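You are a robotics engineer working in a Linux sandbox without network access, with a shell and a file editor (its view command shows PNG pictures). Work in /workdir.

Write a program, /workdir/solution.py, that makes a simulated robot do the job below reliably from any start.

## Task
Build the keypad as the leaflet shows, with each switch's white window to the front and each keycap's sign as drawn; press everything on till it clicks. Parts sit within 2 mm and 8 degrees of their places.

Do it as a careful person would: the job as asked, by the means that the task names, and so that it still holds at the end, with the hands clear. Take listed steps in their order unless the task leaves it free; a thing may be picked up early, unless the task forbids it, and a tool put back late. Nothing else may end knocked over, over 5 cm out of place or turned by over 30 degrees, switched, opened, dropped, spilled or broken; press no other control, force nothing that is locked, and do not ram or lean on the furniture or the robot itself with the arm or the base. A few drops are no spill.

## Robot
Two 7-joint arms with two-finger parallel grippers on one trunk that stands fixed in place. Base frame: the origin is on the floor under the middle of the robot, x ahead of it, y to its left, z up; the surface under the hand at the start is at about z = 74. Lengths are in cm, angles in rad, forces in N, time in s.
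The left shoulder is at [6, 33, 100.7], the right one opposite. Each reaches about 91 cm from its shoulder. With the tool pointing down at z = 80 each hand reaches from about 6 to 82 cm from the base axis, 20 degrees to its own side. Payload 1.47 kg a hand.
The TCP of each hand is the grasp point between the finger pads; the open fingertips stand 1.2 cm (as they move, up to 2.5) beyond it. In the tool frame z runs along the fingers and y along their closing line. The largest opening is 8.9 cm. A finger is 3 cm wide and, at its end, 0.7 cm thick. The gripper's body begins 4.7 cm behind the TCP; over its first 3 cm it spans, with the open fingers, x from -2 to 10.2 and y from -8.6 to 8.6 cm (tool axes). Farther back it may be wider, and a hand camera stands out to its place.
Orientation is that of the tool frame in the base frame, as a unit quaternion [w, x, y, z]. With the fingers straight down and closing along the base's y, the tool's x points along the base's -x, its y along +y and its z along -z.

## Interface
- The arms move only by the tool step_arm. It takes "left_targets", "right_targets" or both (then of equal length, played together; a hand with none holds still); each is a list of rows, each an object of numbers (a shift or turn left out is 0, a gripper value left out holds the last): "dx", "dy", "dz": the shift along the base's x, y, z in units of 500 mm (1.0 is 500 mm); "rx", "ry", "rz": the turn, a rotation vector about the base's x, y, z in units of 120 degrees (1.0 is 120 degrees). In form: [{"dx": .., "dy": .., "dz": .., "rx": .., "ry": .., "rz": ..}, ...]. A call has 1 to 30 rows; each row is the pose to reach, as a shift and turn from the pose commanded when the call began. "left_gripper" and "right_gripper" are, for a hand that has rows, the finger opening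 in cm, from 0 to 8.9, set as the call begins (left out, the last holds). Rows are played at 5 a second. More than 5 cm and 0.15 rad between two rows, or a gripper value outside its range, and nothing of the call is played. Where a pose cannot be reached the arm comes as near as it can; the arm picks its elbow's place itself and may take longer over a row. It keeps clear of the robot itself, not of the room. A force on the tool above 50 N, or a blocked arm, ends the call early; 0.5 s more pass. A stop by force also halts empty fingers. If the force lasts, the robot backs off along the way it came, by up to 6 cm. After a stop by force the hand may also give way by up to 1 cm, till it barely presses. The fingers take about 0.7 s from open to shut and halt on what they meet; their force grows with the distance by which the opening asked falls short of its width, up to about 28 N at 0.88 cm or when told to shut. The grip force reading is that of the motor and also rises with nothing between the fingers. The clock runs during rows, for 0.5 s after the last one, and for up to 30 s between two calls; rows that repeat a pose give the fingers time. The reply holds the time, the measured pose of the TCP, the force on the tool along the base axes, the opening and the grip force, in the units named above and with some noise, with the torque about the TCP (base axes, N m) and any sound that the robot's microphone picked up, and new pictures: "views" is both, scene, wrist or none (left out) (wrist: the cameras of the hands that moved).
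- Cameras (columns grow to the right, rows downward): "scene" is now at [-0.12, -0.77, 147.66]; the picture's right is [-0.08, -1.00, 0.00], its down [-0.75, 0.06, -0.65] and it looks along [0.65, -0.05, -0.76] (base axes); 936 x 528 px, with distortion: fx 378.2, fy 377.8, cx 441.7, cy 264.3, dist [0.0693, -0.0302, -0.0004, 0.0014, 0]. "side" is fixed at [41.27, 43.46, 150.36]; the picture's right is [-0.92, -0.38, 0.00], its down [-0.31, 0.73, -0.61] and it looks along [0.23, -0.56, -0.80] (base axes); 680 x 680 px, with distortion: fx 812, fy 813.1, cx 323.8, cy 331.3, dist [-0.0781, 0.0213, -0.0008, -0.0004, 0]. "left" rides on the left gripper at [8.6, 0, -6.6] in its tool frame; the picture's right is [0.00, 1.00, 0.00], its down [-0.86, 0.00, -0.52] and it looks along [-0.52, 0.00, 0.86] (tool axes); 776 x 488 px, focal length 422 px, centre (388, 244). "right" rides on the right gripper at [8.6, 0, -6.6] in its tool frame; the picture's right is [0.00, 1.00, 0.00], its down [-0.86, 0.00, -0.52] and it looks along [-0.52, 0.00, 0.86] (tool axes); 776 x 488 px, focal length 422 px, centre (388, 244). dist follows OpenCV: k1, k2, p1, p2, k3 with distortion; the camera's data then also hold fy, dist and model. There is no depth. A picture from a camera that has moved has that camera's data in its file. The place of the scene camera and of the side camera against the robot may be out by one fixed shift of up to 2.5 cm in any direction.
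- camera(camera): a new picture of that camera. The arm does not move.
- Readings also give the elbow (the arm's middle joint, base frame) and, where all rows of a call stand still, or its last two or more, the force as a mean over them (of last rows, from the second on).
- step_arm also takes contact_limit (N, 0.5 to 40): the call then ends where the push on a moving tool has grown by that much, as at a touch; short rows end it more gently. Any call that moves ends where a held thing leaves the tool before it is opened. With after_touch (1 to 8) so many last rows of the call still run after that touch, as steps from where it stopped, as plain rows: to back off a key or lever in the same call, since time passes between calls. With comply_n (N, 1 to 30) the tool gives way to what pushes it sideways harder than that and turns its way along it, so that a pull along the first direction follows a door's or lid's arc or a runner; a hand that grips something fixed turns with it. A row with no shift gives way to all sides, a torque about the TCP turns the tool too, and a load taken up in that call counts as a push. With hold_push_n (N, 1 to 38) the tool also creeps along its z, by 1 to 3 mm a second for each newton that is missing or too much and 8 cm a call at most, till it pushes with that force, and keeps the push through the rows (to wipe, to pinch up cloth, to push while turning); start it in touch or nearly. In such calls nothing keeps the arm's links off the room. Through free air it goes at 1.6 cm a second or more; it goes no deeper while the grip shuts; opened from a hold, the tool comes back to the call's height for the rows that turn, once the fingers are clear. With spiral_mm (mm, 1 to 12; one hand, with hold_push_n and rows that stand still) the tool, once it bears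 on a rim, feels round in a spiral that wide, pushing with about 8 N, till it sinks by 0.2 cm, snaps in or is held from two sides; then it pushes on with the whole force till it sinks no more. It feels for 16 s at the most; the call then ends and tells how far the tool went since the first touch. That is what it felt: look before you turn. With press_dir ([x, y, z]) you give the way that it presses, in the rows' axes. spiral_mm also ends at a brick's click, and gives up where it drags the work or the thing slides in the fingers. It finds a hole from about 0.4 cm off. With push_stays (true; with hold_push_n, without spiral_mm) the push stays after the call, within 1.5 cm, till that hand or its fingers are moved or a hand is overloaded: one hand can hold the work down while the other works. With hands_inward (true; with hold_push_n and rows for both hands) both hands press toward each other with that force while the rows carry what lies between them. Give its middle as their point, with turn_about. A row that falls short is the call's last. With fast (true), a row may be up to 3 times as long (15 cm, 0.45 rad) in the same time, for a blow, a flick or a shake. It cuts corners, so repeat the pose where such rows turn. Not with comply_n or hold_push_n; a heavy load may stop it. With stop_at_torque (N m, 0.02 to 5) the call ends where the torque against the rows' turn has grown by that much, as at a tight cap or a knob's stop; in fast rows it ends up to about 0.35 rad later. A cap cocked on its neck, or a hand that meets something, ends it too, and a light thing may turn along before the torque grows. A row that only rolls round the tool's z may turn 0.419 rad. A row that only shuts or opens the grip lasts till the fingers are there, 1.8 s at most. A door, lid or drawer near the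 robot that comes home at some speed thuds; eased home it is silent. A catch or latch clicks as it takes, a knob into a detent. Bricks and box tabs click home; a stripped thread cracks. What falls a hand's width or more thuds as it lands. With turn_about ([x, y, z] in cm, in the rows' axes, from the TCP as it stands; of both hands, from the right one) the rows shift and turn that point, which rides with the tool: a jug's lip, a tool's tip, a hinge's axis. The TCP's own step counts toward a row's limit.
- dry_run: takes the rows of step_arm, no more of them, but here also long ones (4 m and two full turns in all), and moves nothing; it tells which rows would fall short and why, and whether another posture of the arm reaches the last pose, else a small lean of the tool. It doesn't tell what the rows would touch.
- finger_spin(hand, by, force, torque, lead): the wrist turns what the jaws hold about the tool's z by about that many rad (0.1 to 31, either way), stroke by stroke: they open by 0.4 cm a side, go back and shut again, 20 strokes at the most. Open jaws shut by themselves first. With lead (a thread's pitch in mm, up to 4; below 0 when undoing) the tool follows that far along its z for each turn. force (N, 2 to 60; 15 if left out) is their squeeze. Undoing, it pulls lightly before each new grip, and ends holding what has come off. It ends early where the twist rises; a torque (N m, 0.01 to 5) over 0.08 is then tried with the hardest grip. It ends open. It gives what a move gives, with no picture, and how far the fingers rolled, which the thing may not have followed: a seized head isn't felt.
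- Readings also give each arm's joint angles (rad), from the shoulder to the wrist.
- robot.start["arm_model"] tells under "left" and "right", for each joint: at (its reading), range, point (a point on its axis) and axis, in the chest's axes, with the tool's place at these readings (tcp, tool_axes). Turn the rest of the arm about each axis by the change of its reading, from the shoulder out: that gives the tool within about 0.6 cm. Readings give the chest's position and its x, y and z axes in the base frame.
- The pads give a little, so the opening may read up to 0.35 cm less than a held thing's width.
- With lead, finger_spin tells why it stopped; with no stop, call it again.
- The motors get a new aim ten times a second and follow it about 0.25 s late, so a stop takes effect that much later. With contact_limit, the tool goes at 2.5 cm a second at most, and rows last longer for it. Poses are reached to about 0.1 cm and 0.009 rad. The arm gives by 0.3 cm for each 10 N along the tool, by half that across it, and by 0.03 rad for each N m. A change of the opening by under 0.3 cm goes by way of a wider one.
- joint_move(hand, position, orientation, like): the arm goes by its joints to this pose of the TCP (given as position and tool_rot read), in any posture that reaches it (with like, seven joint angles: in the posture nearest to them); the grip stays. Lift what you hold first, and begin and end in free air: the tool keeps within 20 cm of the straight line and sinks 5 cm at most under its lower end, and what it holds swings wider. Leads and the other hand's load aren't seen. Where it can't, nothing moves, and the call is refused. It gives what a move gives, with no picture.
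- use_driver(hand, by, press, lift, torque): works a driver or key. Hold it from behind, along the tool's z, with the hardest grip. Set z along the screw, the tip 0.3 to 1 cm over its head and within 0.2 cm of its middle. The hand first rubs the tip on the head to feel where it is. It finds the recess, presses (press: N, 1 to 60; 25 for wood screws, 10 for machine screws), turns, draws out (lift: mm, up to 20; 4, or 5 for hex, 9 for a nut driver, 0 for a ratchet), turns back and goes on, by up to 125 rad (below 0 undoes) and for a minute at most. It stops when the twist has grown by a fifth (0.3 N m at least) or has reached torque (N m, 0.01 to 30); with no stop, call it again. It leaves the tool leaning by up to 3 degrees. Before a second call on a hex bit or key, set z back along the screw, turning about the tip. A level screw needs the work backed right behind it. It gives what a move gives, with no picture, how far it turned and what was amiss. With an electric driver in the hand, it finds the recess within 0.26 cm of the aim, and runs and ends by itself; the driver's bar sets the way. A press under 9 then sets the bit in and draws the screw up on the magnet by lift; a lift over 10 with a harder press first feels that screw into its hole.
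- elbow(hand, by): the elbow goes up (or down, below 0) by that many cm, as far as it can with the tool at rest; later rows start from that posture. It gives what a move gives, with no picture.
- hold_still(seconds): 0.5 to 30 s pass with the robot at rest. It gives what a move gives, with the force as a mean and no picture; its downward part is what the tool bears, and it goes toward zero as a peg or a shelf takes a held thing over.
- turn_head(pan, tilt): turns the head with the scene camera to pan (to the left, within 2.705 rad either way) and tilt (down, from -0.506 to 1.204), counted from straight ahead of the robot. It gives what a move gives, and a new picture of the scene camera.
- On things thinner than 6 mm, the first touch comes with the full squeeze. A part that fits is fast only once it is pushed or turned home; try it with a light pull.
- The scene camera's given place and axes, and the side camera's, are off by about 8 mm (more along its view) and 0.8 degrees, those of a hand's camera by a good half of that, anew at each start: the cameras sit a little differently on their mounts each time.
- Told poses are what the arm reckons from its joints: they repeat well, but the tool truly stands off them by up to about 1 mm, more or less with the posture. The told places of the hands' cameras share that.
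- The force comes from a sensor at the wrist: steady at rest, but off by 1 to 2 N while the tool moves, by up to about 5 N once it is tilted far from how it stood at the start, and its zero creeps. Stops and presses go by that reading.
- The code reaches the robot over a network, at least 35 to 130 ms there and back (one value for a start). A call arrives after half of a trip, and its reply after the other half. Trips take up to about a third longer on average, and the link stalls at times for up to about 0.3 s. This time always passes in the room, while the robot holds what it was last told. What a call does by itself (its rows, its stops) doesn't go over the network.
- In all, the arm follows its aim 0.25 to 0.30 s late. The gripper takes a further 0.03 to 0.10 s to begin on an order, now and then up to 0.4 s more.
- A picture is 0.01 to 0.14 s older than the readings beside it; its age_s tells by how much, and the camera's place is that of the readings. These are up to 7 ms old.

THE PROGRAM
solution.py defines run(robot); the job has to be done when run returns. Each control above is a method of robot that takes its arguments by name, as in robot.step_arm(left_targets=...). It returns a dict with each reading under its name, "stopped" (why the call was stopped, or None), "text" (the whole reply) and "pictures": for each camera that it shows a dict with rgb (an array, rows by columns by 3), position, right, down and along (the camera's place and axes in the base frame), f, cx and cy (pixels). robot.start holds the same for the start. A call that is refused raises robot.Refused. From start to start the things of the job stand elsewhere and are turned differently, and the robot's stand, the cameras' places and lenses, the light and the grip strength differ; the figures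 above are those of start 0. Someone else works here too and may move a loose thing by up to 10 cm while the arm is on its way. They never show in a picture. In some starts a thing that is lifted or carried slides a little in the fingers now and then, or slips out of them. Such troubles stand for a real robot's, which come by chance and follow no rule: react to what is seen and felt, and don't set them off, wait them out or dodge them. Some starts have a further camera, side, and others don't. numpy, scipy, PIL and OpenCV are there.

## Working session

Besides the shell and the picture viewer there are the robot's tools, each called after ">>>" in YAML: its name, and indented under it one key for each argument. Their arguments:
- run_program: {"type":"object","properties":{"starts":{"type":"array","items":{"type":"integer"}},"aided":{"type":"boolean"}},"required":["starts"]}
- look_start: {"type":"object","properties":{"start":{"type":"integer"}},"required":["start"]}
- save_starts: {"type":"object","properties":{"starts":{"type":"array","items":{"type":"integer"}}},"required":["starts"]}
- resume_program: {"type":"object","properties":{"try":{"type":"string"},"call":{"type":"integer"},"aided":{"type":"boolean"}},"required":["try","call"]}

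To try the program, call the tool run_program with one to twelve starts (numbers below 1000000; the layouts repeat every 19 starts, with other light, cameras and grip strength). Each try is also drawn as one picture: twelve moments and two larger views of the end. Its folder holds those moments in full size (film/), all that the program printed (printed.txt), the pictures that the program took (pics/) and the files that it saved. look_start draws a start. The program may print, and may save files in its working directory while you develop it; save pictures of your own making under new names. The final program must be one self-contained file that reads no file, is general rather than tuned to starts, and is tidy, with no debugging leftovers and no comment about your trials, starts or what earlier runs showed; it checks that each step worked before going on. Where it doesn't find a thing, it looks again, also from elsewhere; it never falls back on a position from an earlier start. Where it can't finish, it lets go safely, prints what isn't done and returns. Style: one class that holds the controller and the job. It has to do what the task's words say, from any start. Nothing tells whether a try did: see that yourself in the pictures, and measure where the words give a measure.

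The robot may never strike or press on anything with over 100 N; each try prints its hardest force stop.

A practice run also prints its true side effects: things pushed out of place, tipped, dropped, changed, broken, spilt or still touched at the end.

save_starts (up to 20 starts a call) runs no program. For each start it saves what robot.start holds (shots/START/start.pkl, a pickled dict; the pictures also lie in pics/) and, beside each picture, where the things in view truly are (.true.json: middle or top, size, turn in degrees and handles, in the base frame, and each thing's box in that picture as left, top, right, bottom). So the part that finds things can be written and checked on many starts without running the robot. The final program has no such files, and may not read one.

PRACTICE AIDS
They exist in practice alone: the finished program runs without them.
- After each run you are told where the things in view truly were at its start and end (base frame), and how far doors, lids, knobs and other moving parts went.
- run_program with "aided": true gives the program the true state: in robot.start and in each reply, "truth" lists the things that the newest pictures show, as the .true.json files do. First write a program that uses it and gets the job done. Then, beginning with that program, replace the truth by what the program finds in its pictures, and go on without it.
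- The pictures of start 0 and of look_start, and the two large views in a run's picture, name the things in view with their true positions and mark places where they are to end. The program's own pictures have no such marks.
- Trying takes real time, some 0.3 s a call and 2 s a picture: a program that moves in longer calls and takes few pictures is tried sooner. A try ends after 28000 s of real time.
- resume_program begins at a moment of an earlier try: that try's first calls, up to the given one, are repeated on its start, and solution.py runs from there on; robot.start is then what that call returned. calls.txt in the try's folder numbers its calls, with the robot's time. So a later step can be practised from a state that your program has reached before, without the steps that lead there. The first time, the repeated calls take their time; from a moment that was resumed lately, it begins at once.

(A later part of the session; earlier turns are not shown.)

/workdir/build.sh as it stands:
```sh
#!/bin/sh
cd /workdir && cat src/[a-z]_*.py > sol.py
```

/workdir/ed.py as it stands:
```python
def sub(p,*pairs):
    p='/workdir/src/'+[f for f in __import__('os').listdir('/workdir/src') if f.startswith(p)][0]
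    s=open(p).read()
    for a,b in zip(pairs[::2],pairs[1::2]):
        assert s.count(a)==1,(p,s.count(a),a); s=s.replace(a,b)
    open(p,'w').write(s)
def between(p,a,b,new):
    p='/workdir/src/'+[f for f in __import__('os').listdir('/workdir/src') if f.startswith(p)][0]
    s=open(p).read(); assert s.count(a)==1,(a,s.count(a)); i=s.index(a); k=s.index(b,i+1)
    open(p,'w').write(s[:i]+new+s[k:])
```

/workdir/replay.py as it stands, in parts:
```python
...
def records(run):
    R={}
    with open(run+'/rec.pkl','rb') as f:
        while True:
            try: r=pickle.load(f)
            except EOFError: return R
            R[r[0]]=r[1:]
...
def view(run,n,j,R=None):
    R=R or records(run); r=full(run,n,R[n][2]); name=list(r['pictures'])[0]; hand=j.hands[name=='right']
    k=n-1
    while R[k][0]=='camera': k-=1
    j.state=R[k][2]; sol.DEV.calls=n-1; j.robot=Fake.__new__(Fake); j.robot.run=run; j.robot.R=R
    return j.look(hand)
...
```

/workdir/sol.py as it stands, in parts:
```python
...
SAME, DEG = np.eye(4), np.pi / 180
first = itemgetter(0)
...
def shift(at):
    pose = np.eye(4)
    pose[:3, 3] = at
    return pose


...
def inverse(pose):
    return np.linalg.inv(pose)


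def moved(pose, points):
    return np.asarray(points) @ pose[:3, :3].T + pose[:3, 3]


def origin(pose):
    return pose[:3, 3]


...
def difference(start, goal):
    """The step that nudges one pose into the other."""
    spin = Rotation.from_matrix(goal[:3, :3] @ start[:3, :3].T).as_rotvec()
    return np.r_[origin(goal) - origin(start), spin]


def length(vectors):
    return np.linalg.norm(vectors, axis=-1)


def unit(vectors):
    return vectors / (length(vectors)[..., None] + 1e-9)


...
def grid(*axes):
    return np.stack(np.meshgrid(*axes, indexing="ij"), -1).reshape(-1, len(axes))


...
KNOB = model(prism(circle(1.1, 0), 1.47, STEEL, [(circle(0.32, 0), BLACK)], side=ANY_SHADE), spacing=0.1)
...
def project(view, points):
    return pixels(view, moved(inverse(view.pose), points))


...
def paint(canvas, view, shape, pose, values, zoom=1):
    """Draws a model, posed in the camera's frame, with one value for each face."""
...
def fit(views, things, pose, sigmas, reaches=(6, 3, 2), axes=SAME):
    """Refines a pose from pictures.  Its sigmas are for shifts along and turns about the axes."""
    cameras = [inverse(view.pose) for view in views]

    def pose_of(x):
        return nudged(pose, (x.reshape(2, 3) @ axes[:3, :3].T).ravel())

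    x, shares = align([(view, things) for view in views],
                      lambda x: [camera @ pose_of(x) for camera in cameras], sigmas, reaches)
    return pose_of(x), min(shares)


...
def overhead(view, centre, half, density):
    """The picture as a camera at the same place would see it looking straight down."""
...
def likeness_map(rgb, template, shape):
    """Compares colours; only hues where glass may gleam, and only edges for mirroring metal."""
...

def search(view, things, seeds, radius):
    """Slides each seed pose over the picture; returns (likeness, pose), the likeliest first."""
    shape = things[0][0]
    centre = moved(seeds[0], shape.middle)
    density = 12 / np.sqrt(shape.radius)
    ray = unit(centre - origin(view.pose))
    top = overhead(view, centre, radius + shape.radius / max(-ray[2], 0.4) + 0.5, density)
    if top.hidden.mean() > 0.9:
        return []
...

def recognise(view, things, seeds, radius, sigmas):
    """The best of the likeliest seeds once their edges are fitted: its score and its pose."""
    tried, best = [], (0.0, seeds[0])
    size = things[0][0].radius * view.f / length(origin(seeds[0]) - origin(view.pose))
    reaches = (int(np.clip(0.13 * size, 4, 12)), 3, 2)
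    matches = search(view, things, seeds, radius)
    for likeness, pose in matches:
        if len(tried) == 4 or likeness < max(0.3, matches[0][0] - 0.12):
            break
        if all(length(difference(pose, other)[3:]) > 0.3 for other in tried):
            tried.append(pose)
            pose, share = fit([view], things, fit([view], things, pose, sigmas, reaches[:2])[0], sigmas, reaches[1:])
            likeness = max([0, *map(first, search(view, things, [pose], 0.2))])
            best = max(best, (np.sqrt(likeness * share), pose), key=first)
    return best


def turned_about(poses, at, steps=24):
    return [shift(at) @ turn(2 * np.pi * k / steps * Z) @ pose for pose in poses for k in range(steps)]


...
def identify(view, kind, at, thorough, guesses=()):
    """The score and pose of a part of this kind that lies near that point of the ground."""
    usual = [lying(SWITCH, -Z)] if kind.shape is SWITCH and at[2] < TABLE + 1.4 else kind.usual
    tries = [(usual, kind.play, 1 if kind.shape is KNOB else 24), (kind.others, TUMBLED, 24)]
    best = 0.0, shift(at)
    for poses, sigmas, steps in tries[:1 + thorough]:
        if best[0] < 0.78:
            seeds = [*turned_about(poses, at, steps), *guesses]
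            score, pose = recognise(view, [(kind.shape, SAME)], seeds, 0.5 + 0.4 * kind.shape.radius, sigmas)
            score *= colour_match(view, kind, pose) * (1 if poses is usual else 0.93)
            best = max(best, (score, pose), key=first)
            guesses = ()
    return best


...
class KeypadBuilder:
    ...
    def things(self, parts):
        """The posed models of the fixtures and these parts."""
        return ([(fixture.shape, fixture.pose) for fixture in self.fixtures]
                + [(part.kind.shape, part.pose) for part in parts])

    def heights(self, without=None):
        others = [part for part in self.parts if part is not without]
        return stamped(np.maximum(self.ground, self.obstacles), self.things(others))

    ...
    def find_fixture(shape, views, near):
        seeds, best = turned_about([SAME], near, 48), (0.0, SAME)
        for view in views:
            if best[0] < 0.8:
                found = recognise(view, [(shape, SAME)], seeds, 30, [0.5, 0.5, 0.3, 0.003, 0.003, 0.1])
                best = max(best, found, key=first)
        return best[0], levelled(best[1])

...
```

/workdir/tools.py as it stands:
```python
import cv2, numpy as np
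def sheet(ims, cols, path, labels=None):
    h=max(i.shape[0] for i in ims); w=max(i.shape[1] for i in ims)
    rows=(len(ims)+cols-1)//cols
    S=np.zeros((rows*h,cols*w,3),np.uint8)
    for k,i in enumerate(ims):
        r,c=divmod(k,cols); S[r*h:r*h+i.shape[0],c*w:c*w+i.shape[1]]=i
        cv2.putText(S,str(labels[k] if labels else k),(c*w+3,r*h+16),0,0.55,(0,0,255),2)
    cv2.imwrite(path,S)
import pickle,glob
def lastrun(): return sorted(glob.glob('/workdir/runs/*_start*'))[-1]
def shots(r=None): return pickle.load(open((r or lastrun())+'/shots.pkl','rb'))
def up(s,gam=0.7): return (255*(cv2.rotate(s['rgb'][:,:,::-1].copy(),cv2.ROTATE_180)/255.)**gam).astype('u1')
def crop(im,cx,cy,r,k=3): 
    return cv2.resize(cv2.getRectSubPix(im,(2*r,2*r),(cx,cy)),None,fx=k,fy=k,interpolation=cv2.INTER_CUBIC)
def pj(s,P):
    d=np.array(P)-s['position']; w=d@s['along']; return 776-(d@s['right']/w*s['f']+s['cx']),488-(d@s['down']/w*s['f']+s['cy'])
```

```bash
cd /workdir && cat > t_crop.py <<'EOF'
"""t_crop.py RUN SEAT x,y,z R OUT n n n...: crops round a point in these calls' pictures (nearest camera call <= n)"""
import sys,replay,numpy as np,cv2
from sol import *
from tools import sheet
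run,seat,at,R,out=sys.argv[1:6]; run='runs/'+run; at=np.array(eval(at)); R=float(R)
j=replay.job(run,int(seat),'/dev/null'); Rr=replay.records(run); ims=[]; labs=[]
for n in map(int,sys.argv[6:]):
    while Rr[n][0]!='camera': n-=1
    v=replay.view(run,n,j,Rr); c=project(v,at); d=length(at-origin(v.pose)); r=R*v.f/d; k=150/r
    im=cv2.warpAffine(v.rgb[:,:,::-1].copy(),np.array([[k,0,150-k*c[0]],[0,k,150-k*c[1]]]),(300,300),flags=cv2.INTER_CUBIC)
    ims.append(cv2.rotate((255*np.clip(im/255,0,1)**.6).astype('u1'),cv2.ROTATE_180)); labs.append('%d d%.0f'%(n,d))
sheet(ims,5,'v/'+out,labs)
EOF
python t_crop.py 013_start6 7 57.75,2.43,75.5 2.2 a.png 143 165 169 195 257 281 284 286 288 305 307 322 357 362 408; python t_crop.py 013_start6 7 66.9,20.7,75.7 2.5 b.png 291 293 299 310 313; grep -E "==== |TROUBLE|FORCED|FAILED|shove|^ *[0-9]+ +[0-9.]+ plan|seat shows|  seen|noticed|gone" runs/013_start6/log.txt | cut -c1-150 | awk '$1>500' | sed -n 1,50p
```

```text
 502 1110.2    seen 0.89 [-0.02 0.06 -0.04 0.022 -0.014 -0.003]
 518 1128.9 ==== seat 9 cpu 465.15
 518 1128.9 plan red keycap left cost 1.04 from [57.65 -7.87 74.66] 0.04 to [64.78 0.57 77.02] 0.00 leans 0.04 0.00 own 0.68
 520 1133.1    seen 0.87 [-0.03 0.11 0.00 -0.000 0.000 -0.005]
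 537 1154.7 ==== seat 10 cpu 466.09
 537 1154.7 plan purple keycap right cost 1.22 from [67.65 -13.97 74.67] 0.04 to [64.82 2.60 77.03] 0.00 leans 0.04 0.00 own 1.03
 541 1165.7    seen 0.73 [0.04 0.03 -0.01 -0.000 0.001 0.016]
 546 1172.1 FORCED DROP purple keycap [67.29 -11.27 78.92]
 548 1174.7 TROUBLE the part slipped out of the fingers
 584 1306.0    noticed switch 0.65 [57.73 2.41 75.60 -1.92 -1.72 0.68]
 586 1315.0    gone switch 0.45 [57.73 2.41 75.60]
 588 1324.8    noticed purple keycap 0.61 [67.66 -10.53 74.66 0.000 0.000 1.14]
 588 1324.8 plan purple keycap right cost 4.82 from [67.66 -10.53 74.66] 0.03 to [56.50 -8.40 74.66] 0.00 leans 0.03 0.00 own 1.48
 591 1334.9    seen 0.03 [0.43 -0.25 0.93 1.68 0.37 1.04]
 591 1334.9 TROUBLE the purple keycap is not where it was
 594 1338.0    gone purple keycap 0.43 [67.66 -10.53 74.66]
 597 1349.1    noticed switch 0.61 [57.78 2.45 75.65 -0.012 -2.27 0.097]
 605 1374.2    gone switch 0.39 [57.62 2.39 75.44]
 610 1393.1    noticed switch 0.62 [95.19 -34.56 74.93 2.35 -1.27 0.88]
 631 1445.7    noticed purple keycap 0.63 [67.66 -10.51 74.66 0.000 0.000 1.18]
 631 1445.7 plan purple keycap right cost 4.84 from [67.66 -10.51 74.66] 0.03 to [56.50 -8.40 74.66] 0.00 leans 0.03 0.00 own 1.48
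 634 1455.5    seen 0.03 [0.32 -0.21 0.97 1.57 0.38 1.16]
 634 1455.5 TROUBLE the purple keycap is not where it was
 637 1459.1    gone purple keycap 0.48 [67.66 -10.51 74.66]
 674 1552.9    noticed purple keycap 0.64 [67.63 -10.54 74.66 0.001 0.000 1.16]
 674 1552.9 plan purple keycap right cost 4.87 from [67.63 -10.54 74.66] 0.04 to [56.50 -8.40 74.66] 0.00 leans 0.04 0.00 own 1.48
 677 1563.4    seen 0.03 [0.62 -0.23 0.95 1.71 -1.19 2.12]
 677 1563.4 TROUBLE the purple keycap is not where it was
 680 1568.2    gone purple keycap 0.47 [67.63 -10.54 74.66]
 717 1655.7    noticed purple keycap 0.65 [67.65 -10.53 74.66 0.001 0.001 1.15]
 717 1655.7 plan purple keycap right cost 5.21 from [67.65 -10.53 74.66] 0.05 to [56.50 -8.40 74.66] 0.00 leans 0.05 0.00 own 1.81
 720 1666.5    seen 0.03 [0.43 -0.45 1.01 1.73 0.39 1.11]
 720 1666.5 TROUBLE the purple keycap is not where it was
 723 1669.5    gone purple keycap 0.02 [67.65 -10.53 74.66]
 760 1753.7    noticed purple keycap 0.62 [67.64 -10.52 74.66 0.001 0.000 1.19]
 760 1753.7 plan purple keycap right cost 4.91 from [67.64 -10.52 74.66] 0.04 to [56.50 -8.40 74.66] 0.00 leans 0.04 0.00 own 1.48
 763 1763.2    seen 0.02 [0.47 -0.46 0.94 1.57 0.43 1.12]
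 763 1763.2 TROUBLE the purple keycap is not where it was
 766 1766.9    gone purple keycap 0.45 [67.64 -10.52 74.66]
 803 1855.4    noticed purple keycap 0.63 [67.63 -10.52 74.66 0.001 0.000 1.20]
 803 1855.4 plan purple keycap right cost 4.93 from [67.63 -10.52 74.66] 0.04 to [56.50 -8.40 74.66] 0.00 leans 0.04 0.00 own 1.48
 806 1865.7    seen 0.02 [0.46 -0.43 0.95 1.58 0.42 1.11]
 806 1865.7 TROUBLE the purple keycap is not where it was
 809 1870.5    gone purple keycap 0.46 [67.63 -10.52 74.66]
 846 1958.2    noticed purple keycap 0.61 [67.65 -10.49 74.66 0.000 0.000 1.20]
 867 1983.5    noticed purple keycap 0.60 [67.91 -10.42 74.68 0.000 0.000 0.43]
 867 1983.5 plan purple keycap right cost 4.22 from [67.91 -10.42 74.68] 0.01 to [56.50 -8.40 74.68] 0.00 leans 0.01 0.00 own 1.03
 870 1998.1    seen 0.00 [0.00 -0.00 0.00 -0.000 -0.000 -0.43]
 870 1998.1 TROUBLE the purple keycap is not where it was
 873 2002.1    gone purple keycap 0.02 [67.91 -10.42 74.68]
```

View /workdir/v/a.png

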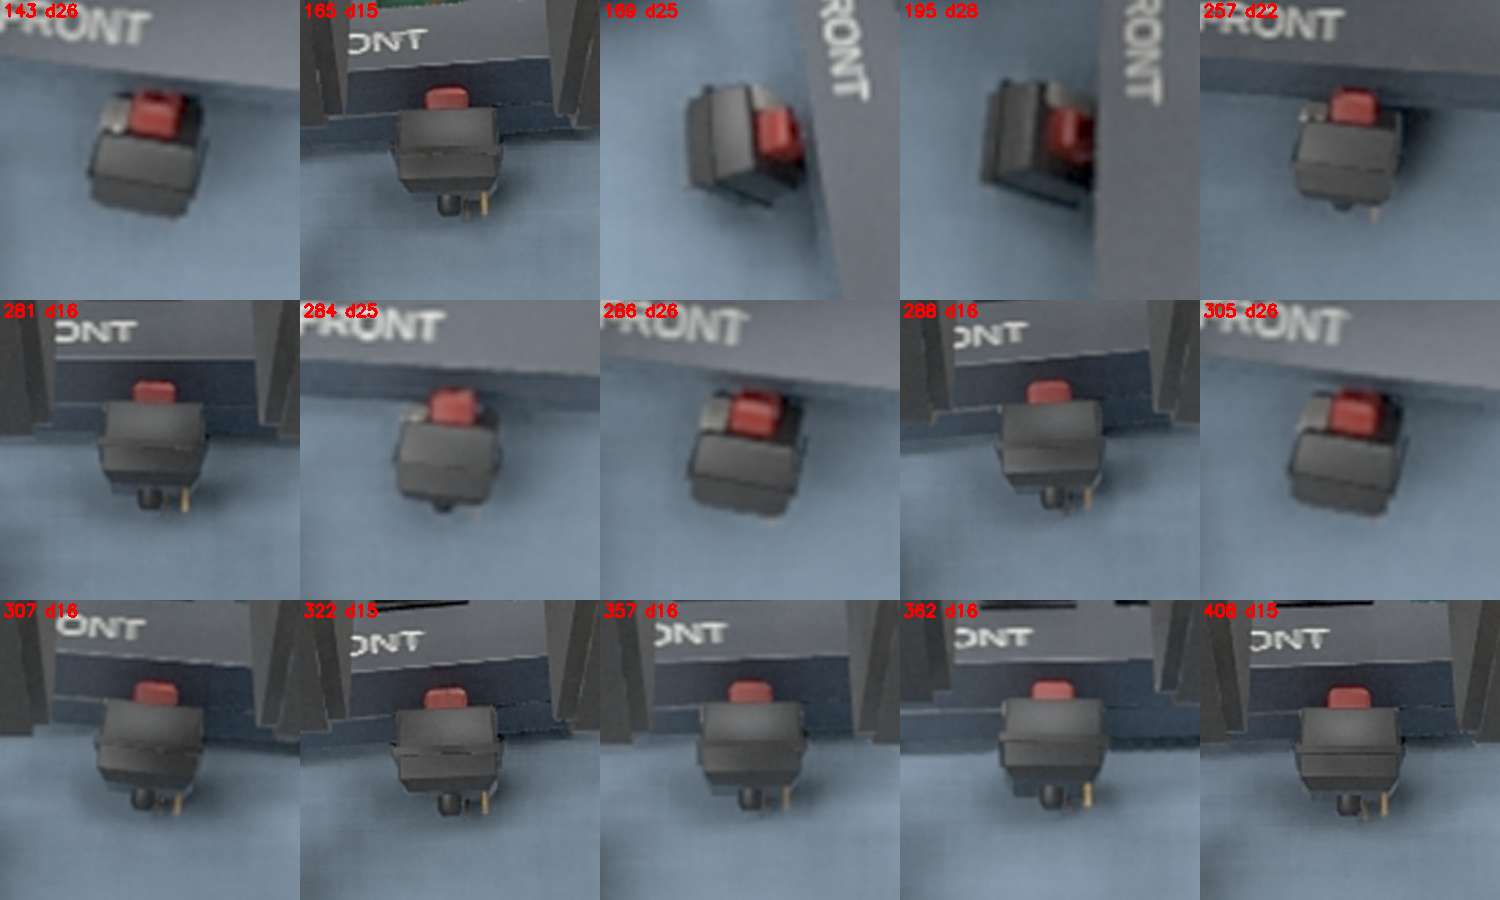

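View /workdir/v/b.png

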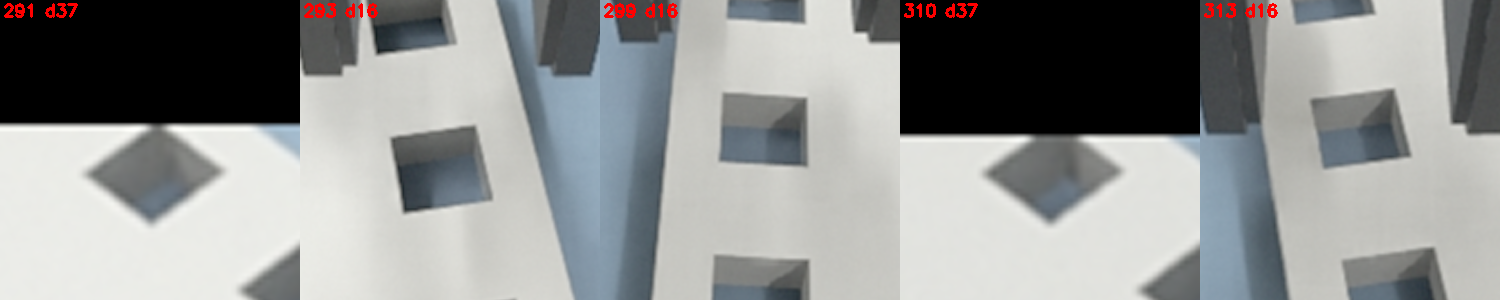

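```bash
cd /workdir && python t_crop.py 013_start6 11 68,-10.3,75.6 2.2 a.png 551 555 588 591 594 631 634 867 870 873; python t_crop.py 013_start8 11 59.9,-2.4,77.6 2.2 b.png 513 517 519 521 525;  python t_crop.py 013_start4 11 61.6,-10.3,75.6 2.5 c.png 370 374 377 380 383 387 390 393 396; python t_crop.py 013_start4 11 50.9,-12.6,75.3 2.5 d.png 412 414 417 438 441 460 463 466 469 485; python -c "
import cv2,numpy as np
ims=[cv2.imread('v/%s.png'%k) for k in 'abcd']
cv2.imwrite('v/a.png',cv2.resize(np.vstack(ims),None,fx=.75,fy=.75,interpolation=cv2.INTER_AREA))"; sed -n '/seat 10/,/seat 11/p' runs/013_start4/log.txt | grep -v "press\|settle\|follow\|NOTE" | cut -c1-150 | sed -n 20,90p
```

```text
 370  662.8 fixture 0.95 [69.16 16.09 75.59 0.000 0.000 0.003]
 370  662.8    noticed purple keycap 0.61 [61.65 -10.20 75.68 1.06 -1.06 1.22]
 370  662.8 plan purple keycap right cost 9.13 from [61.65 -10.20 75.68] 79.54 to [51.10 -12.60 74.70] 0.00 leans 19.66 60.00 own 1.78
 374  695.4    seen 0.77 [-0.04 -1.02 0.01 -2.17 -0.18 -2.08]
 374  695.4 plan purple keycap right cost 9.89 from [61.61 -11.22 75.69] 92.18 to [51.47 -12.97 75.90] 90.00 leans 2.20 0.00 own 0.64
 377  711.7    seen 0.45 [0.02 0.88 -0.04 0.11 0.23 3.09]
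 377  711.7 TROUBLE the purple keycap is not where it was
 380  714.8 plan purple keycap right cost 10.37 from [61.61 -10.18 75.68] 88.10 to [51.10 -14.10 74.70] 0.00 leans 20.26 68.00 own 1.67
 383  732.8    seen 0.82 [0.00 -1.07 0.04 2.26 0.072 2.17]
 383  732.8 plan purple keycap left cost 9.80 from [61.61 -11.25 75.72] 92.06 to [50.93 -14.27 75.10] 26.57 leans 62.06 3.43 own 1.60
 387  753.9    seen 0.49 [0.04 1.19 0.01 -0.097 0.13 -3.12]
 387  753.9 plan purple keycap right cost 8.97 from [61.65 -10.06 75.73] 97.00 to [50.86 -14.10 75.10] 26.57 leans 52.11 18.43 own 1.18
 390  769.5    seen 0.12 [0.60 0.46 0.00 0.000 0.000 0.007]
 390  769.5 TROUBLE the purple keycap is not where it was
 393  775.0 plan purple keycap right cost 7.32 from [61.65 -10.22 75.64] 85.16 to [50.86 -12.60 75.10] 26.57 leans 17.16 41.43 own 1.08
 395  788.9    seen 0.58 [0.09 -0.04 0.00 0.001 -0.001 0.012]
 398  792.6    gripped 1.76 [-0.50 0.50 0.10] [-0.01 -0.02 -0.03 0.001 -0.001 -0.003]
 401  798.1    in hand 0.34 [-0.00 -0.06 0.00 0.015 0.039 0.003] w 1.76
 407  803.4       eased [0.05 0.03 0.04 -0.006 -0.006 0.000] [0.10 -0.20 0.80] [-0.03 0.00 -0.16]
 408  804.4       let go [0.05 0.03 0.04 -0.006 -0.006 0.000] [-0.90 0.10 0.80] 2.52
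 409  805.6 plan purple keycap right cost 1.97 from [50.86 -12.60 75.10] 26.57 to [59.89 -2.31 76.98] 0.00 leans 4.57 22.00 own 0.47
 412  812.7    seen 0.81 [-0.10 -0.01 0.67 -1.95 1.97 0.48]
 412  812.7 plan purple keycap right cost 15.40 from [50.77 -12.61 75.77] 179.19 to [50.73 -12.23 75.90] 90.00 leans 60.74 30.00 own 1.65
 414  827.5    seen 0.41 [0.15 -0.12 -1.08 2.25 2.17 0.008]
 414  827.5 TROUBLE the purple keycap is not where it was
 438  857.6 fixture 0.93 [58.68 13.81 75.65 0.000 0.000 0.003]
 438  857.6 fixture 0.93 [69.20 16.13 75.54 0.000 0.000 0.001]
 438  857.6    noticed purple keycap 0.81 [50.89 -12.54 75.72 -2.22 -2.22 0.008]
 438  857.6 plan purple keycap left cost 15.67 from [50.89 -12.54 75.72] 179.70 to [50.57 -12.60 75.85] 90.00 leans 59.75 30.00 own 1.65
 442  884.4    seen 0.79 [0.01 -0.02 -0.00 0.000 -0.000 -0.000]
 445  888.0    gripped 1.76 [0.90 -0.90 0.40] [0.02 0.04 0.02 0.006 0.008 0.005]
 449  895.7    in hand 0.95 [-0.06 0.01 -0.06 0.003 0.009 -0.000] w 1.76
 455  901.0       eased [0.04 0.03 0.05 0.004 0.000 -0.009] [0.40 0.20 0.50] [0.06 0.01 -0.24]
 456  902.0       let go [0.04 0.03 0.04 0.005 0.000 -0.006] [0.70 -0.40 0.10] 2.52
 457  903.4 plan purple keycap right cost 7.19 from [50.57 -12.60 75.85] 90.00 to [51.27 -12.77 75.05] 26.57 leans 30.00 33.43 own 1.01
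 460  922.3    seen 0.57 [0.80 0.04 -0.29 -0.008 -0.021 -3.08]
 460  922.3 plan purple keycap right cost 7.42 from [51.38 -12.56 75.56] 89.68 to [51.27 -12.77 75.05] 26.57 leans 21.69 41.43 own 1.13
 463  940.0    seen 0.86 [-0.65 0.01 0.01 0.12 -2.14 2.17]
 463  940.0 plan purple keycap right cost 10.80 from [50.73 -12.55 75.57] 93.14 to [51.10 -12.84 75.05] 26.57 leans 25.14 41.43 own 1.29
 466  957.4    seen 0.80 [-0.43 -0.07 -0.00 0.000 -0.001 0.003]
 466  957.4 plan purple keycap right cost 10.80 from [50.30 -12.62 75.57] 93.10 to [51.10 -12.84 75.05] 26.57 leans 25.10 41.43 own 1.29
 468  969.2    seen 0.81 [0.01 0.01 -0.00 0.000 -0.001 -0.003]
 471  972.7    gripped 1.81 [0.30 0.50 -0.20] [-0.05 -0.05 -0.00 0.002 0.000 -0.003]
 474  978.0    in hand 0.79 [0.01 0.02 -0.07 0.010 0.013 0.005] w 1.81
 480  983.5       eased [-0.06 0.06 0.00 -0.005 -0.001 0.001] [-0.40 0.30 0.70] [-0.04 -0.01 -0.20]
 481  984.5       let go [-0.06 0.05 -0.01 -0.005 -0.001 0.001] [-1.20 0.30 0.70] 2.52
 482  985.7 plan purple keycap left cost 4.92 from [51.10 -12.84 75.05] 26.57 to [51.10 -12.60 74.65] 0.00 leans 21.57 5.00 own 0.84
 485  997.7    seen 0.85 [-0.04 -0.02 -0.41 0.46 0.001 0.004]
 485  997.7 plan purple keycap left cost 1.34 from [51.06 -12.86 74.64] 0.02 to [59.88 -2.35 76.95] 0.00 leans 0.02 0.00 own 1.03
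 487 1001.5    seen 0.81 [0.03 -0.04 0.00 -0.000 0.000 -0.007]
 490 1005.2    gripped 1.76 [-0.10 0.50 2.30] [0.00 0.04 0.02 -0.002 -0.000 -0.001]
 493 1010.3    in hand 0.91 [-0.04 0.00 -0.04 -0.003 0.005 0.001] w 1.76
 499 1015.9       eased [-0.05 0.03 -0.03 -0.004 0.001 -0.002] [0.70 0.00 0.80] [-0.03 0.02 -0.12]
 500 1016.9       let go [-0.06 0.04 -0.05 -0.004 0.001 0.006] [0.60 -0.30 0.10] 2.48
 501 1018.1 ==== seat 11 cpu 327.94
```

View /workdir/v/a.png

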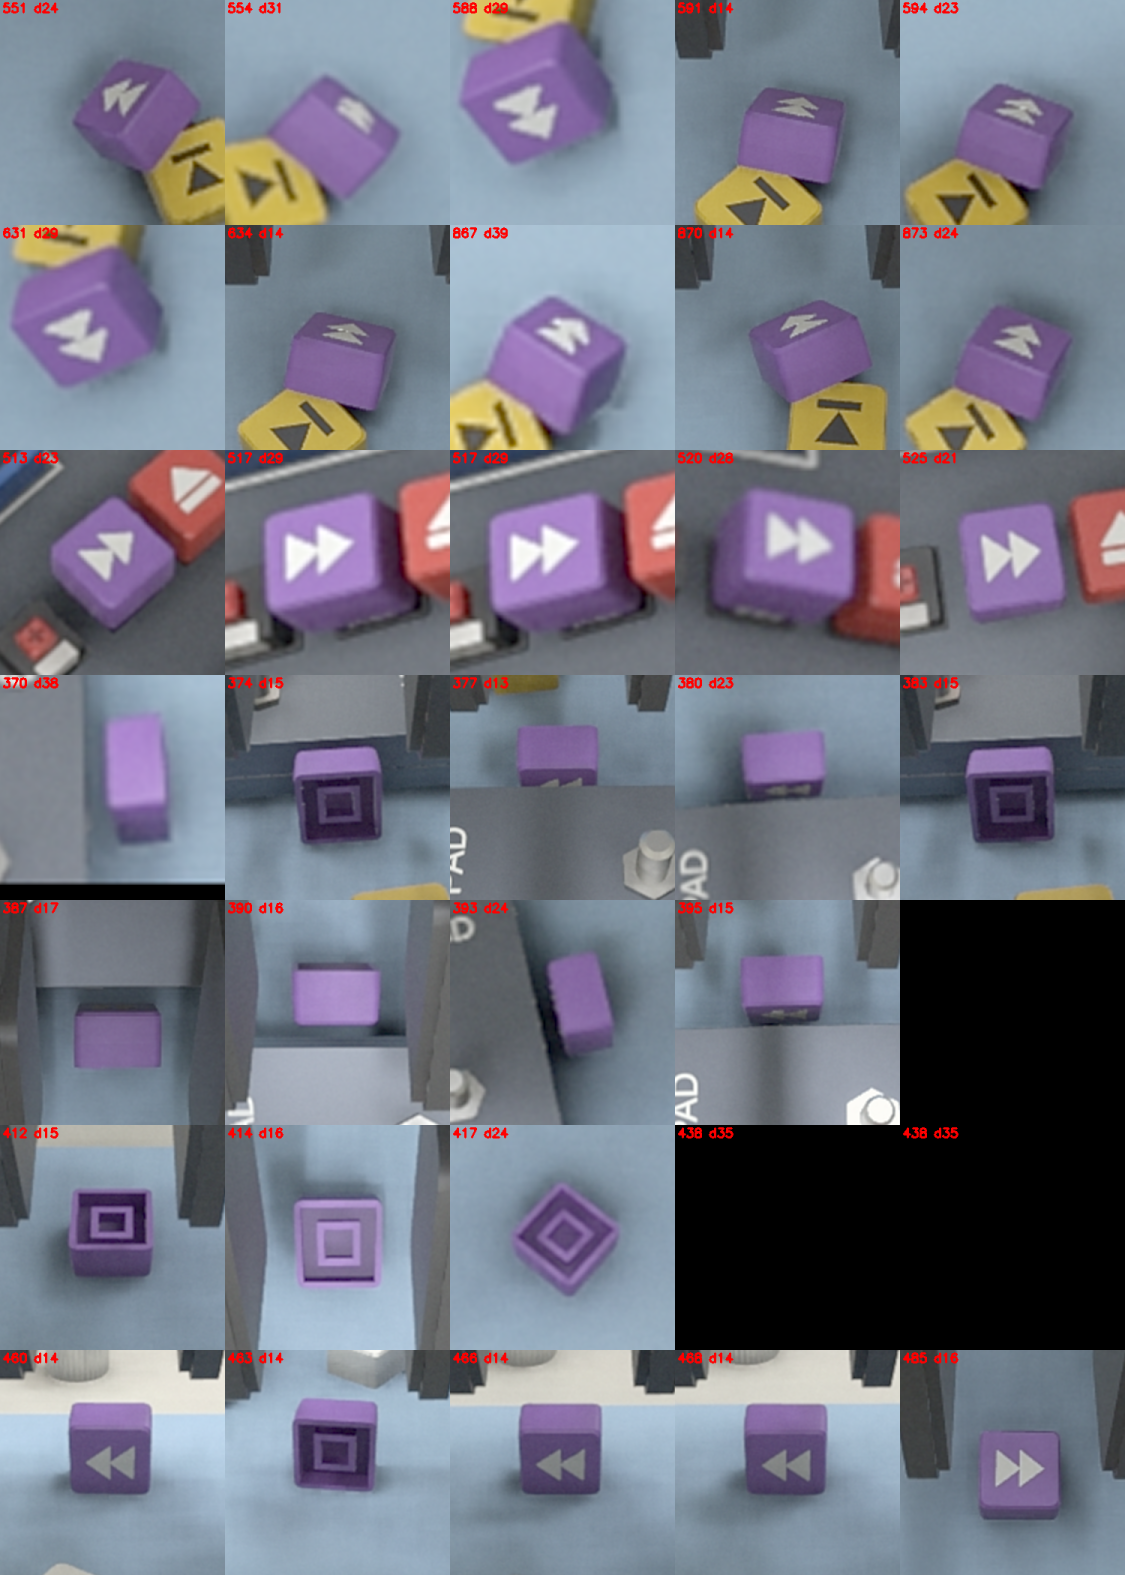

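```bash
cd /workdir
python - <<'EOF'
from ed import *
between('d','def search(view, things, seeds, radius):','def turned_about(','''def likenesses(view, things, seeds, shifts):
    """Yields for each seed pose how like the picture the models are at each of the shifts."""
    shape, eye = things[0][0], origin(view.pose)
    centre, density = moved(seeds[0], shape.middle), 12 / np.sqrt(shape.radius)
    sight = centre + shifts - eye
    slides = np.round((eye - centre + sight * (centre - eye)[2] / sight[:, 2:])[:, :2] * density).astype(int)
    reach = abs(slides).max()
    top = overhead(view, centre, reach / density + shape.radius / max(unit(eye - centre)[2], 0.4) + 0.5, density)
    if top.hidden.mean() > 0.9:
        yield from [np.zeros(len(shifts))] * len(seeds)
        return
    ground = np.median(top.rgb[top.hidden == 0], axis=0)
    top.rgb[top.hidden > 0] = ground
    spots = project(top, np.vstack([moved(seed, shape.points) for seed in seeds]))
    low = np.maximum(spots.min(0) - 2, reach).astype(int)
    high = np.minimum(spots.max(0) + 4, len(top.rgb) - reach).astype(int)
    window = top.rgb[low[1] - reach:high[1] + reach, low[0] - reach:high[0] + reach]
    frame, camera = Record(f=top.f, centre=top.centre - low), inverse(top.pose)
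    blank = np.tile(ground + 500 * (shape is KNOB), (*(2 * (high - low))[::-1], 1))
    index = (reach - slides[:, 1]) * (2 * reach + 1) + reach + slides[:, 0]
    for seed in seeds:
        canvas = blank.copy()
        for piece, own in things:
            light = 0.72 + 0.28 * (piece.normals @ (seed @ own)[2, :3])
            paint(canvas, frame, piece, camera @ seed @ own,
                  (piece.colours[piece.group] * light[:, None]).tolist(), 2)
        template = cv2.resize(canvas, None, fx=0.5, fy=0.5, interpolation=cv2.INTER_AREA)
        yield likeness_map(window, template, shape).ravel()[index]


def area(radius, step=0.09, lifts=0):
    """The shifts that cover a square, at one or several heights."""
    steps = step * np.arange(-int(radius / step), int(radius / step) + 1)
    return grid(steps, steps, lifts)


def search(views, things, seeds, shifts):
    """Shifts each seed pose to suit the pictures; returns (likeness, pose), the likeliest first."""
    totals = map(sum, zip(*[likenesses(view, things, seeds, shifts) for view in views]))
    found = [(total.max() / len(views), shift(shifts[np.argmax(total)]) @ seed) for total, seed in zip(totals, seeds)]
    return sorted(found, key=first, reverse=True)


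def recognise(views, things, seeds, shifts, sigmas, tries=4):
    """The best of the likeliest seeds once their edges are fitted: its score and its pose."""
    tried, best = [], (0.0, seeds[0])
    size = things[0][0].radius * views[0].f / length(origin(seeds[0]) - origin(views[0].pose))
    reaches = (int(np.clip(0.13 * size, 4, 12)), 3, 2)
    matches = search(views, things, seeds, shifts)
    for likeness, pose in matches:
        if len(tried) == tries or likeness < max(0.3, matches[0][0] - 0.12):
            break
        if all(length(difference(pose, other)[3:]) > 0.3 for other in tried):
            tried.append(pose)
            pose, share = fit(views, things, fit(views, things, pose, sigmas, reaches[:2])[0], sigmas, reaches[1:])
            likeness = max(0, search(views, things, [pose], area(0.2))[0][0])
            best = max(best, (np.sqrt(likeness * share), pose), key=first)
    return best


''')
sub('d','recognise(view, [(kind.shape, SAME)], seeds, 0.5 + 0.4 * kind.shape.radius, sigmas)','recognise([view], [(kind.shape, SAME)], seeds, area(0.5 + 0.4 * kind.shape.radius), sigmas)')
sub('c','return pose_of(x), min(shares)','return pose_of(x), np.mean(shares)')
sub('f','recognise(view, things, seeds, radius, sigmas)','recognise([view], things, seeds, area(radius, 0.22), sigmas)',
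 'recognise(view, [(shape, SAME)], seeds, 30,','recognise([view], [(shape, SAME)], seeds, area(30, 0.2),')
EOF
./build.sh
for s in 1 4 6 8; do echo == $s; grep -E "noticed|shove|FORCED|slipped|let go|gripped" runs/013_start$s/log.txt | awk '$1>46' | grep -B1 -A3 -E "noticed" | grep -v "^--" | grep -v "let go\|gripped" | cut -c1-120 | awk '{k=$4$5; if(c[k]++<9) print}' | head -40; done
```

```text
== 1
  55   79.5 TROUBLE the part slipped out of the fingers
  84  169.8    noticed switch 0.59 [57.85 11.12 75.46 -0.000 0.000 -0.42]
 143  243.5 TROUBLE the part slipped out of the fingers
 146  246.2    noticed switch 0.66 [63.48 9.86 75.51 0.38 1.63 -0.19]
 172  334.8    noticed switch 0.78 [37.80 4.78 74.78 0.93 -1.57 0.79]
 178  353.4    noticed switch 0.67 [63.48 9.79 75.49 0.27 1.70 -0.34]
 217  436.3 TROUBLE the part slipped out of the fingers
 221  443.5    noticed switch 0.69 [37.88 5.34 74.88 -0.85 2.59 -0.99]
 264  517.8    noticed switch 0.80 [55.70 23.48 75.73 -0.000 0.000 -1.57]
 264  517.8    noticed switch 0.77 [50.92 10.86 75.44 0.032 -1.34 0.007]
 321  635.2    noticed switch 0.62 [63.56 9.83 75.47 0.37 1.63 -0.29]
 323  643.0 shove left switch [63.58 9.85 75.47] [4.10 -0.00 0.00] [-0.17 0.00 -0.98] [61.19 9.80 78.42]
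 331  664.9    noticed switch 0.67 [66.53 9.45 75.49 0.48 1.64 -0.32]
 333  674.4 shove left switch [66.53 9.44 75.49] [0.00 3.10 0.00] [-0.00 -0.17 -0.98] [66.57 7.05 78.46]
 339  692.5    noticed switch 0.68 [66.77 13.09 75.47 -1.27 1.42 -1.13]
 410  811.3 TROUBLE the part slipped out of the fingers
 413  814.6    noticed screen 0.68 [62.44 10.98 75.69 2.31 2.10 -0.007]
 415  827.1 shove left screen [62.42 10.98 75.74] [6.10 -0.00 0.00] [-0.17 0.00 -0.98] [58.88 10.96 77.56]
 423  855.3    noticed screen 0.82 [68.16 10.92 75.74 2.21 2.18 0.009]
 512 1006.9 TROUBLE the part slipped out of the fingers
 528 1043.0    noticed purple keycap 0.71 [58.48 2.84 76.36 -0.000 -0.000 -0.040]
 530 1046.5 shove left purple keycap [58.73 2.82 76.55] [-1.32 -4.93 0.00] [0.13 0.48 -0.87] [58.68 4.44 80.05]
 550 1099.9    noticed purple keycap 0.69 [58.47 2.59 76.39 0.000 -0.000 0.001]
 552 1103.5 shove left purple keycap [58.72 2.55 76.52] [-1.05 -1.82 0.00] [0.25 0.43 -0.87] [59.16 4.23 79.99]
 560 1124.8    noticed purple keycap 0.61 [58.38 2.26 76.37 -0.000 0.000 0.064]
 562 1130.5 shove left purple keycap [58.54 2.25 76.57] [-1.19 -4.44 0.00] [0.09 0.33 -0.94] [58.64 4.38 79.99]
 572 1160.5    noticed purple keycap 0.62 [58.37 2.29 76.41 -0.000 0.000 0.068]
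 574 1165.8 shove left purple keycap [58.60 2.31 76.55] [-0.00 -7.60 0.00] [0.00 0.17 -0.98] [58.13 4.72 79.89]
 581 1186.5    noticed purple keycap 0.66 [58.56 2.20 76.49 -0.000 -0.000 0.18]
 584 1196.2 shove left purple keycap [58.58 2.15 76.53] [-0.00 -7.60 0.00] [0.00 0.17 -0.98] [58.13 4.55 79.83]
 591 1216.6    noticed purple keycap 0.64 [58.56 2.12 76.51 -0.000 -0.000 0.20]
 594 1226.1 shove left purple keycap [58.59 1.98 76.53] [-0.00 -7.60 0.00] [0.00 0.17 -0.98] [58.14 4.41 79.87]
 601 1247.0    noticed purple keycap 0.63 [58.56 2.07 76.57 -0.032 -0.037 0.18]
 623 1275.1    noticed purple keycap 0.65 [58.46 2.04 76.40 0.000 -0.000 0.17]
 626 1288.7 shove left purple keycap [58.57 2.11 76.55] [-0.00 -7.60 0.00] [0.00 0.17 -0.98] [58.11 4.52 79.89]
 633 1310.0    noticed purple keycap 0.67 [58.64 2.02 76.51 -0.010 -0.099 0.16]
 636 1321.0 shove left purple keycap [58.77 2.07 76.57] [-1.19 -4.44 0.00] [0.04 0.17 -0.98] [58.92 4.68 79.96]
 646 1351.0 shove right purple keycap [58.54 2.35 76.37] [-0.00 -8.10 0.00] [0.00 0.50 -0.87] [58.14 3.77 79.71]
 658 1379.5 shove left purple keycap [58.71 2.24 76.62] [-1.05 -1.82 0.00] [0.17 0.30 -0.94] [59.38 4.35 80.07]
 666 1403.0 shove right purple keycap [57.85 1.14 76.40] [-0.00 -6.60 0.00] [0.00 0.50 -0.87] [57.85 2.87 79.74]
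== 4
  54   78.8 TROUBLE the part slipped out of the fingers
  57   83.2    noticed switch 0.77 [58.74 14.22 76.36 0.53 -2.15 -1.74]
 137  189.2 TROUBLE the part slipped out of the fingers
 142  201.3    noticed switch 0.89 [55.92 -0.30 76.32 0.000 0.000 -0.021]
 239  346.2 TROUBLE the part slipped out of the fingers
 243  353.9    noticed screen 0.79 [63.29 -1.31 77.24 -0.12 0.082 -0.081]
 290  416.9 TROUBLE the part slipped out of the fingers
 293  420.4    noticed purple keycap 0.77 [61.51 -1.46 77.44 -1.56 -2.72 -0.063]
 295  430.5 shove left purple keycap [61.53 -1.45 77.49] [0.00 8.10 0.00] [-0.00 -0.34 -0.94] [61.93 -3.61 79.79]
 302  452.4    noticed purple keycap 0.72 [61.62 -1.49 77.38 1.55 2.70 0.005]
 305  469.2 shove left purple keycap [61.58 -1.49 77.44] [0.00 7.60 0.00] [-0.00 -0.50 -0.87] [61.58 -3.17 79.75]
 312  489.9    noticed purple keycap 0.77 [61.57 -1.44 77.56 1.52 2.70 0.089]
 315  509.1 shove left purple keycap [61.52 -1.47 77.60] [0.00 8.10 0.00] [-0.00 -0.34 -0.94] [61.93 -3.64 79.93]
 322  533.9    noticed purple keycap 0.73 [61.61 -1.52 77.43 1.59 2.71 0.029]
 325  552.6 shove left purple keycap [61.58 -1.55 77.46] [0.00 8.10 0.00] [-0.00 -0.50 -0.87] [61.58 -3.23 79.76]
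 332  578.9    noticed purple keycap 0.76 [61.62 -1.38 77.47 1.50 2.67 -0.014]
 335  595.5 shove right purple keycap [61.58 -1.43 77.56] [0.41 -1.55 0.00] [-0.09 0.33 -0.94] [61.06 0.57 79.91]
 341  613.0    noticed purple keycap 0.74 [61.65 -2.56 77.55 -0.33 3.12 -0.019]
 343  621.5 shove right purple keycap [61.66 -2.57 77.55] [-0.00 -7.60 0.00] [0.00 0.34 -0.94] [61.66 -0.53 79.82]
 370  662.8    noticed purple keycap 0.61 [61.65 -10.20 75.68 1.06 -1.06 1.22]
 438  857.6    noticed purple keycap 0.81 [50.89 -12.54 75.72 -2.22 -2.22 0.008]
 561 1088.1 TROUBLE the part slipped out of the fingers
 564 1090.8    noticed orange keycap 0.90 [51.68 -19.12 74.65 -0.000 0.000 0.10]
 623 1166.8 TROUBLE the part slipped out of the fingers
 626 1169.5    noticed knob 0.69 [42.73 -13.83 73.96 0.001 -0.001 0.000]
== 6
  54   79.0 TROUBLE the part slipped out of the fingers
  57   83.5    noticed switch 0.70 [71.77 9.37 75.44 -0.77 1.95 -1.57]
 138  183.5 TROUBLE the part slipped out of the fingers
 143  194.2    noticed switch 0.60 [57.78 2.42 75.57 -1.72 -1.67 0.72]
 195  335.3    noticed switch 0.59 [57.68 2.58 75.72 3.08 0.008 -0.045]
 197  345.5 shove left switch [71.81 9.39 75.44] [-0.80 2.99 0.00] [0.04 -0.17 -0.98] [72.46 7.01 78.38]
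 203  361.3    noticed switch 0.76 [70.99 11.85 75.40 -0.78 1.32 -1.74]
 278  469.4    noticed switch 0.60 [57.76 2.40 75.66 -0.053 -2.30 0.018]
 286  515.1    noticed switch 0.60 [57.78 2.42 75.62 -1.73 -1.65 0.70]
 291  532.4    noticed switch 0.68 [66.90 20.70 75.70 -0.000 0.000 2.97]
 305  572.6    noticed switch 0.58 [57.79 2.44 75.67 0.010 -2.27 0.091]
 310  584.7    noticed switch 0.73 [66.89 20.69 75.72 -0.000 0.000 2.97]
 319  612.6    noticed switch 0.60 [57.77 2.42 75.63 -1.72 -1.67 0.70]
 328  639.2    noticed switch 0.62 [57.78 2.43 75.63 -1.73 -1.66 0.69]
 333  651.8    noticed switch 0.70 [66.87 20.67 75.73 -0.000 0.000 2.99]
 354  678.3    noticed switch 0.59 [57.75 2.41 75.64 -0.10 -2.28 -0.027]
 367  734.0    noticed switch 0.62 [57.78 2.45 75.66 -0.001 -2.28 0.11]
 372  750.5    noticed switch 0.75 [66.90 20.73 75.68 -0.000 0.000 2.97]
 405  861.3    noticed switch 0.63 [57.70 2.46 75.65 -0.083 -2.54 -0.015]
 438  972.0    noticed switch 0.61 [57.63 2.47 75.61 -2.42 0.47 -0.20]
 461 1012.5    noticed switch 0.71 [88.55 39.58 74.78 0.000 0.000 2.64]
 485 1059.0    noticed switch 0.66 [88.48 39.54 74.76 -0.000 0.000 2.65]
 495 1092.3 FORCED DROP screen [54.72 6.28 78.94]
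 497 1095.2 TROUBLE the part slipped out of the fingers
 500 1098.9    noticed screen 0.81 [54.42 6.72 75.17 -0.32 -0.41 -1.21]
 548 1174.7 TROUBLE the part slipped out of the fingers
 584 1306.0    noticed switch 0.65 [57.73 2.41 75.60 -1.92 -1.72 0.68]
 588 1324.8    noticed purple keycap 0.61 [67.66 -10.53 74.66 0.000 0.000 1.14]
 597 1349.1    noticed switch 0.61 [57.78 2.45 75.65 -0.012 -2.27 0.097]
 610 1393.1    noticed switch 0.62 [95.19 -34.56 74.93 2.35 -1.27 0.88]
 631 1445.7    noticed purple keycap 0.63 [67.66 -10.51 74.66 0.000 0.000 1.18]
 674 1552.9    noticed purple keycap 0.64 [67.63 -10.54 74.66 0.001 0.000 1.16]
 717 1655.7    noticed purple keycap 0.65 [67.65 -10.53 74.66 0.001 0.001 1.15]
 760 1753.7    noticed purple keycap 0.62 [67.64 -10.52 74.66 0.001 0.000 1.19]
 803 1855.4    noticed purple keycap 0.63 [67.63 -10.52 74.66 0.001 0.000 1.20]
 846 1958.2    noticed purple keycap 0.61 [67.65 -10.49 74.66 0.000 0.000 1.20]
 867 1983.5    noticed purple keycap 0.60 [67.91 -10.42 74.68 0.000 0.000 0.43]
 910 2089.8    noticed purple keycap 0.65 [67.62 -10.54 74.68 0.000 0.000 1.15]
2148 4855.1 TROUBLE the part slipped out of the fingers
2202 4970.5    noticed switch 0.63 [57.78 2.43 75.68 -0.014 -2.28 0.098]
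== 8
  55   86.6 TROUBLE the part slipped out of the fingers
  61  101.7    noticed switch 0.59 [61.49 14.85 76.63 1.62 -2.65 0.13]
 141  201.0 TROUBLE the part slipped out of the fingers
 145  208.1    noticed switch 0.87 [55.94 -0.37 76.40 0.000 0.000 -0.023]
 201  291.6    noticed switch 0.63 [61.40 14.59 76.92 2.99 -0.61 0.099]
 204  323.3 shove left switch [61.48 15.27 76.78] [1.55 0.41 0.00] [-0.17 -0.04 -0.98] [59.14 14.64 78.64]
 210  334.6    noticed switch 0.63 [61.70 15.29 76.75 1.96 -1.79 -0.72]
 257  419.4    noticed switch 0.68 [50.69 5.51 75.50 -0.50 1.26 0.70]
 331  521.7 TROUBLE the part slipped out of the fingers
 334  525.0    noticed switch 0.82 [55.71 15.37 75.71 -0.000 0.000 0.037]
 356  552.5    noticed switch 0.83 [55.64 15.17 75.85 -0.000 0.000 0.050]
 384  599.6 TROUBLE the part slipped out of the fingers
 387  602.7    noticed screen 0.85 [64.70 -6.12 77.41 3.06 0.58 -0.010]
 459  741.1    noticed screen 0.83 [50.64 5.58 75.15 0.007 -0.48 -0.015]
 484  781.7    noticed red keycap 0.91 [49.57 -8.59 74.67 0.001 -0.001 0.18]
 948 1716.2 TROUBLE the part slipped out of the fingers
 951 1718.8    noticed orange keycap 0.91 [52.22 -19.10 74.67 -0.001 0.000 0.11]
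1007 1788.5 TROUBLE the part slipped out of the fingers
1010 1791.8    noticed knob 0.79 [64.51 -6.27 76.44 0.001 -0.000 -0.000]
```

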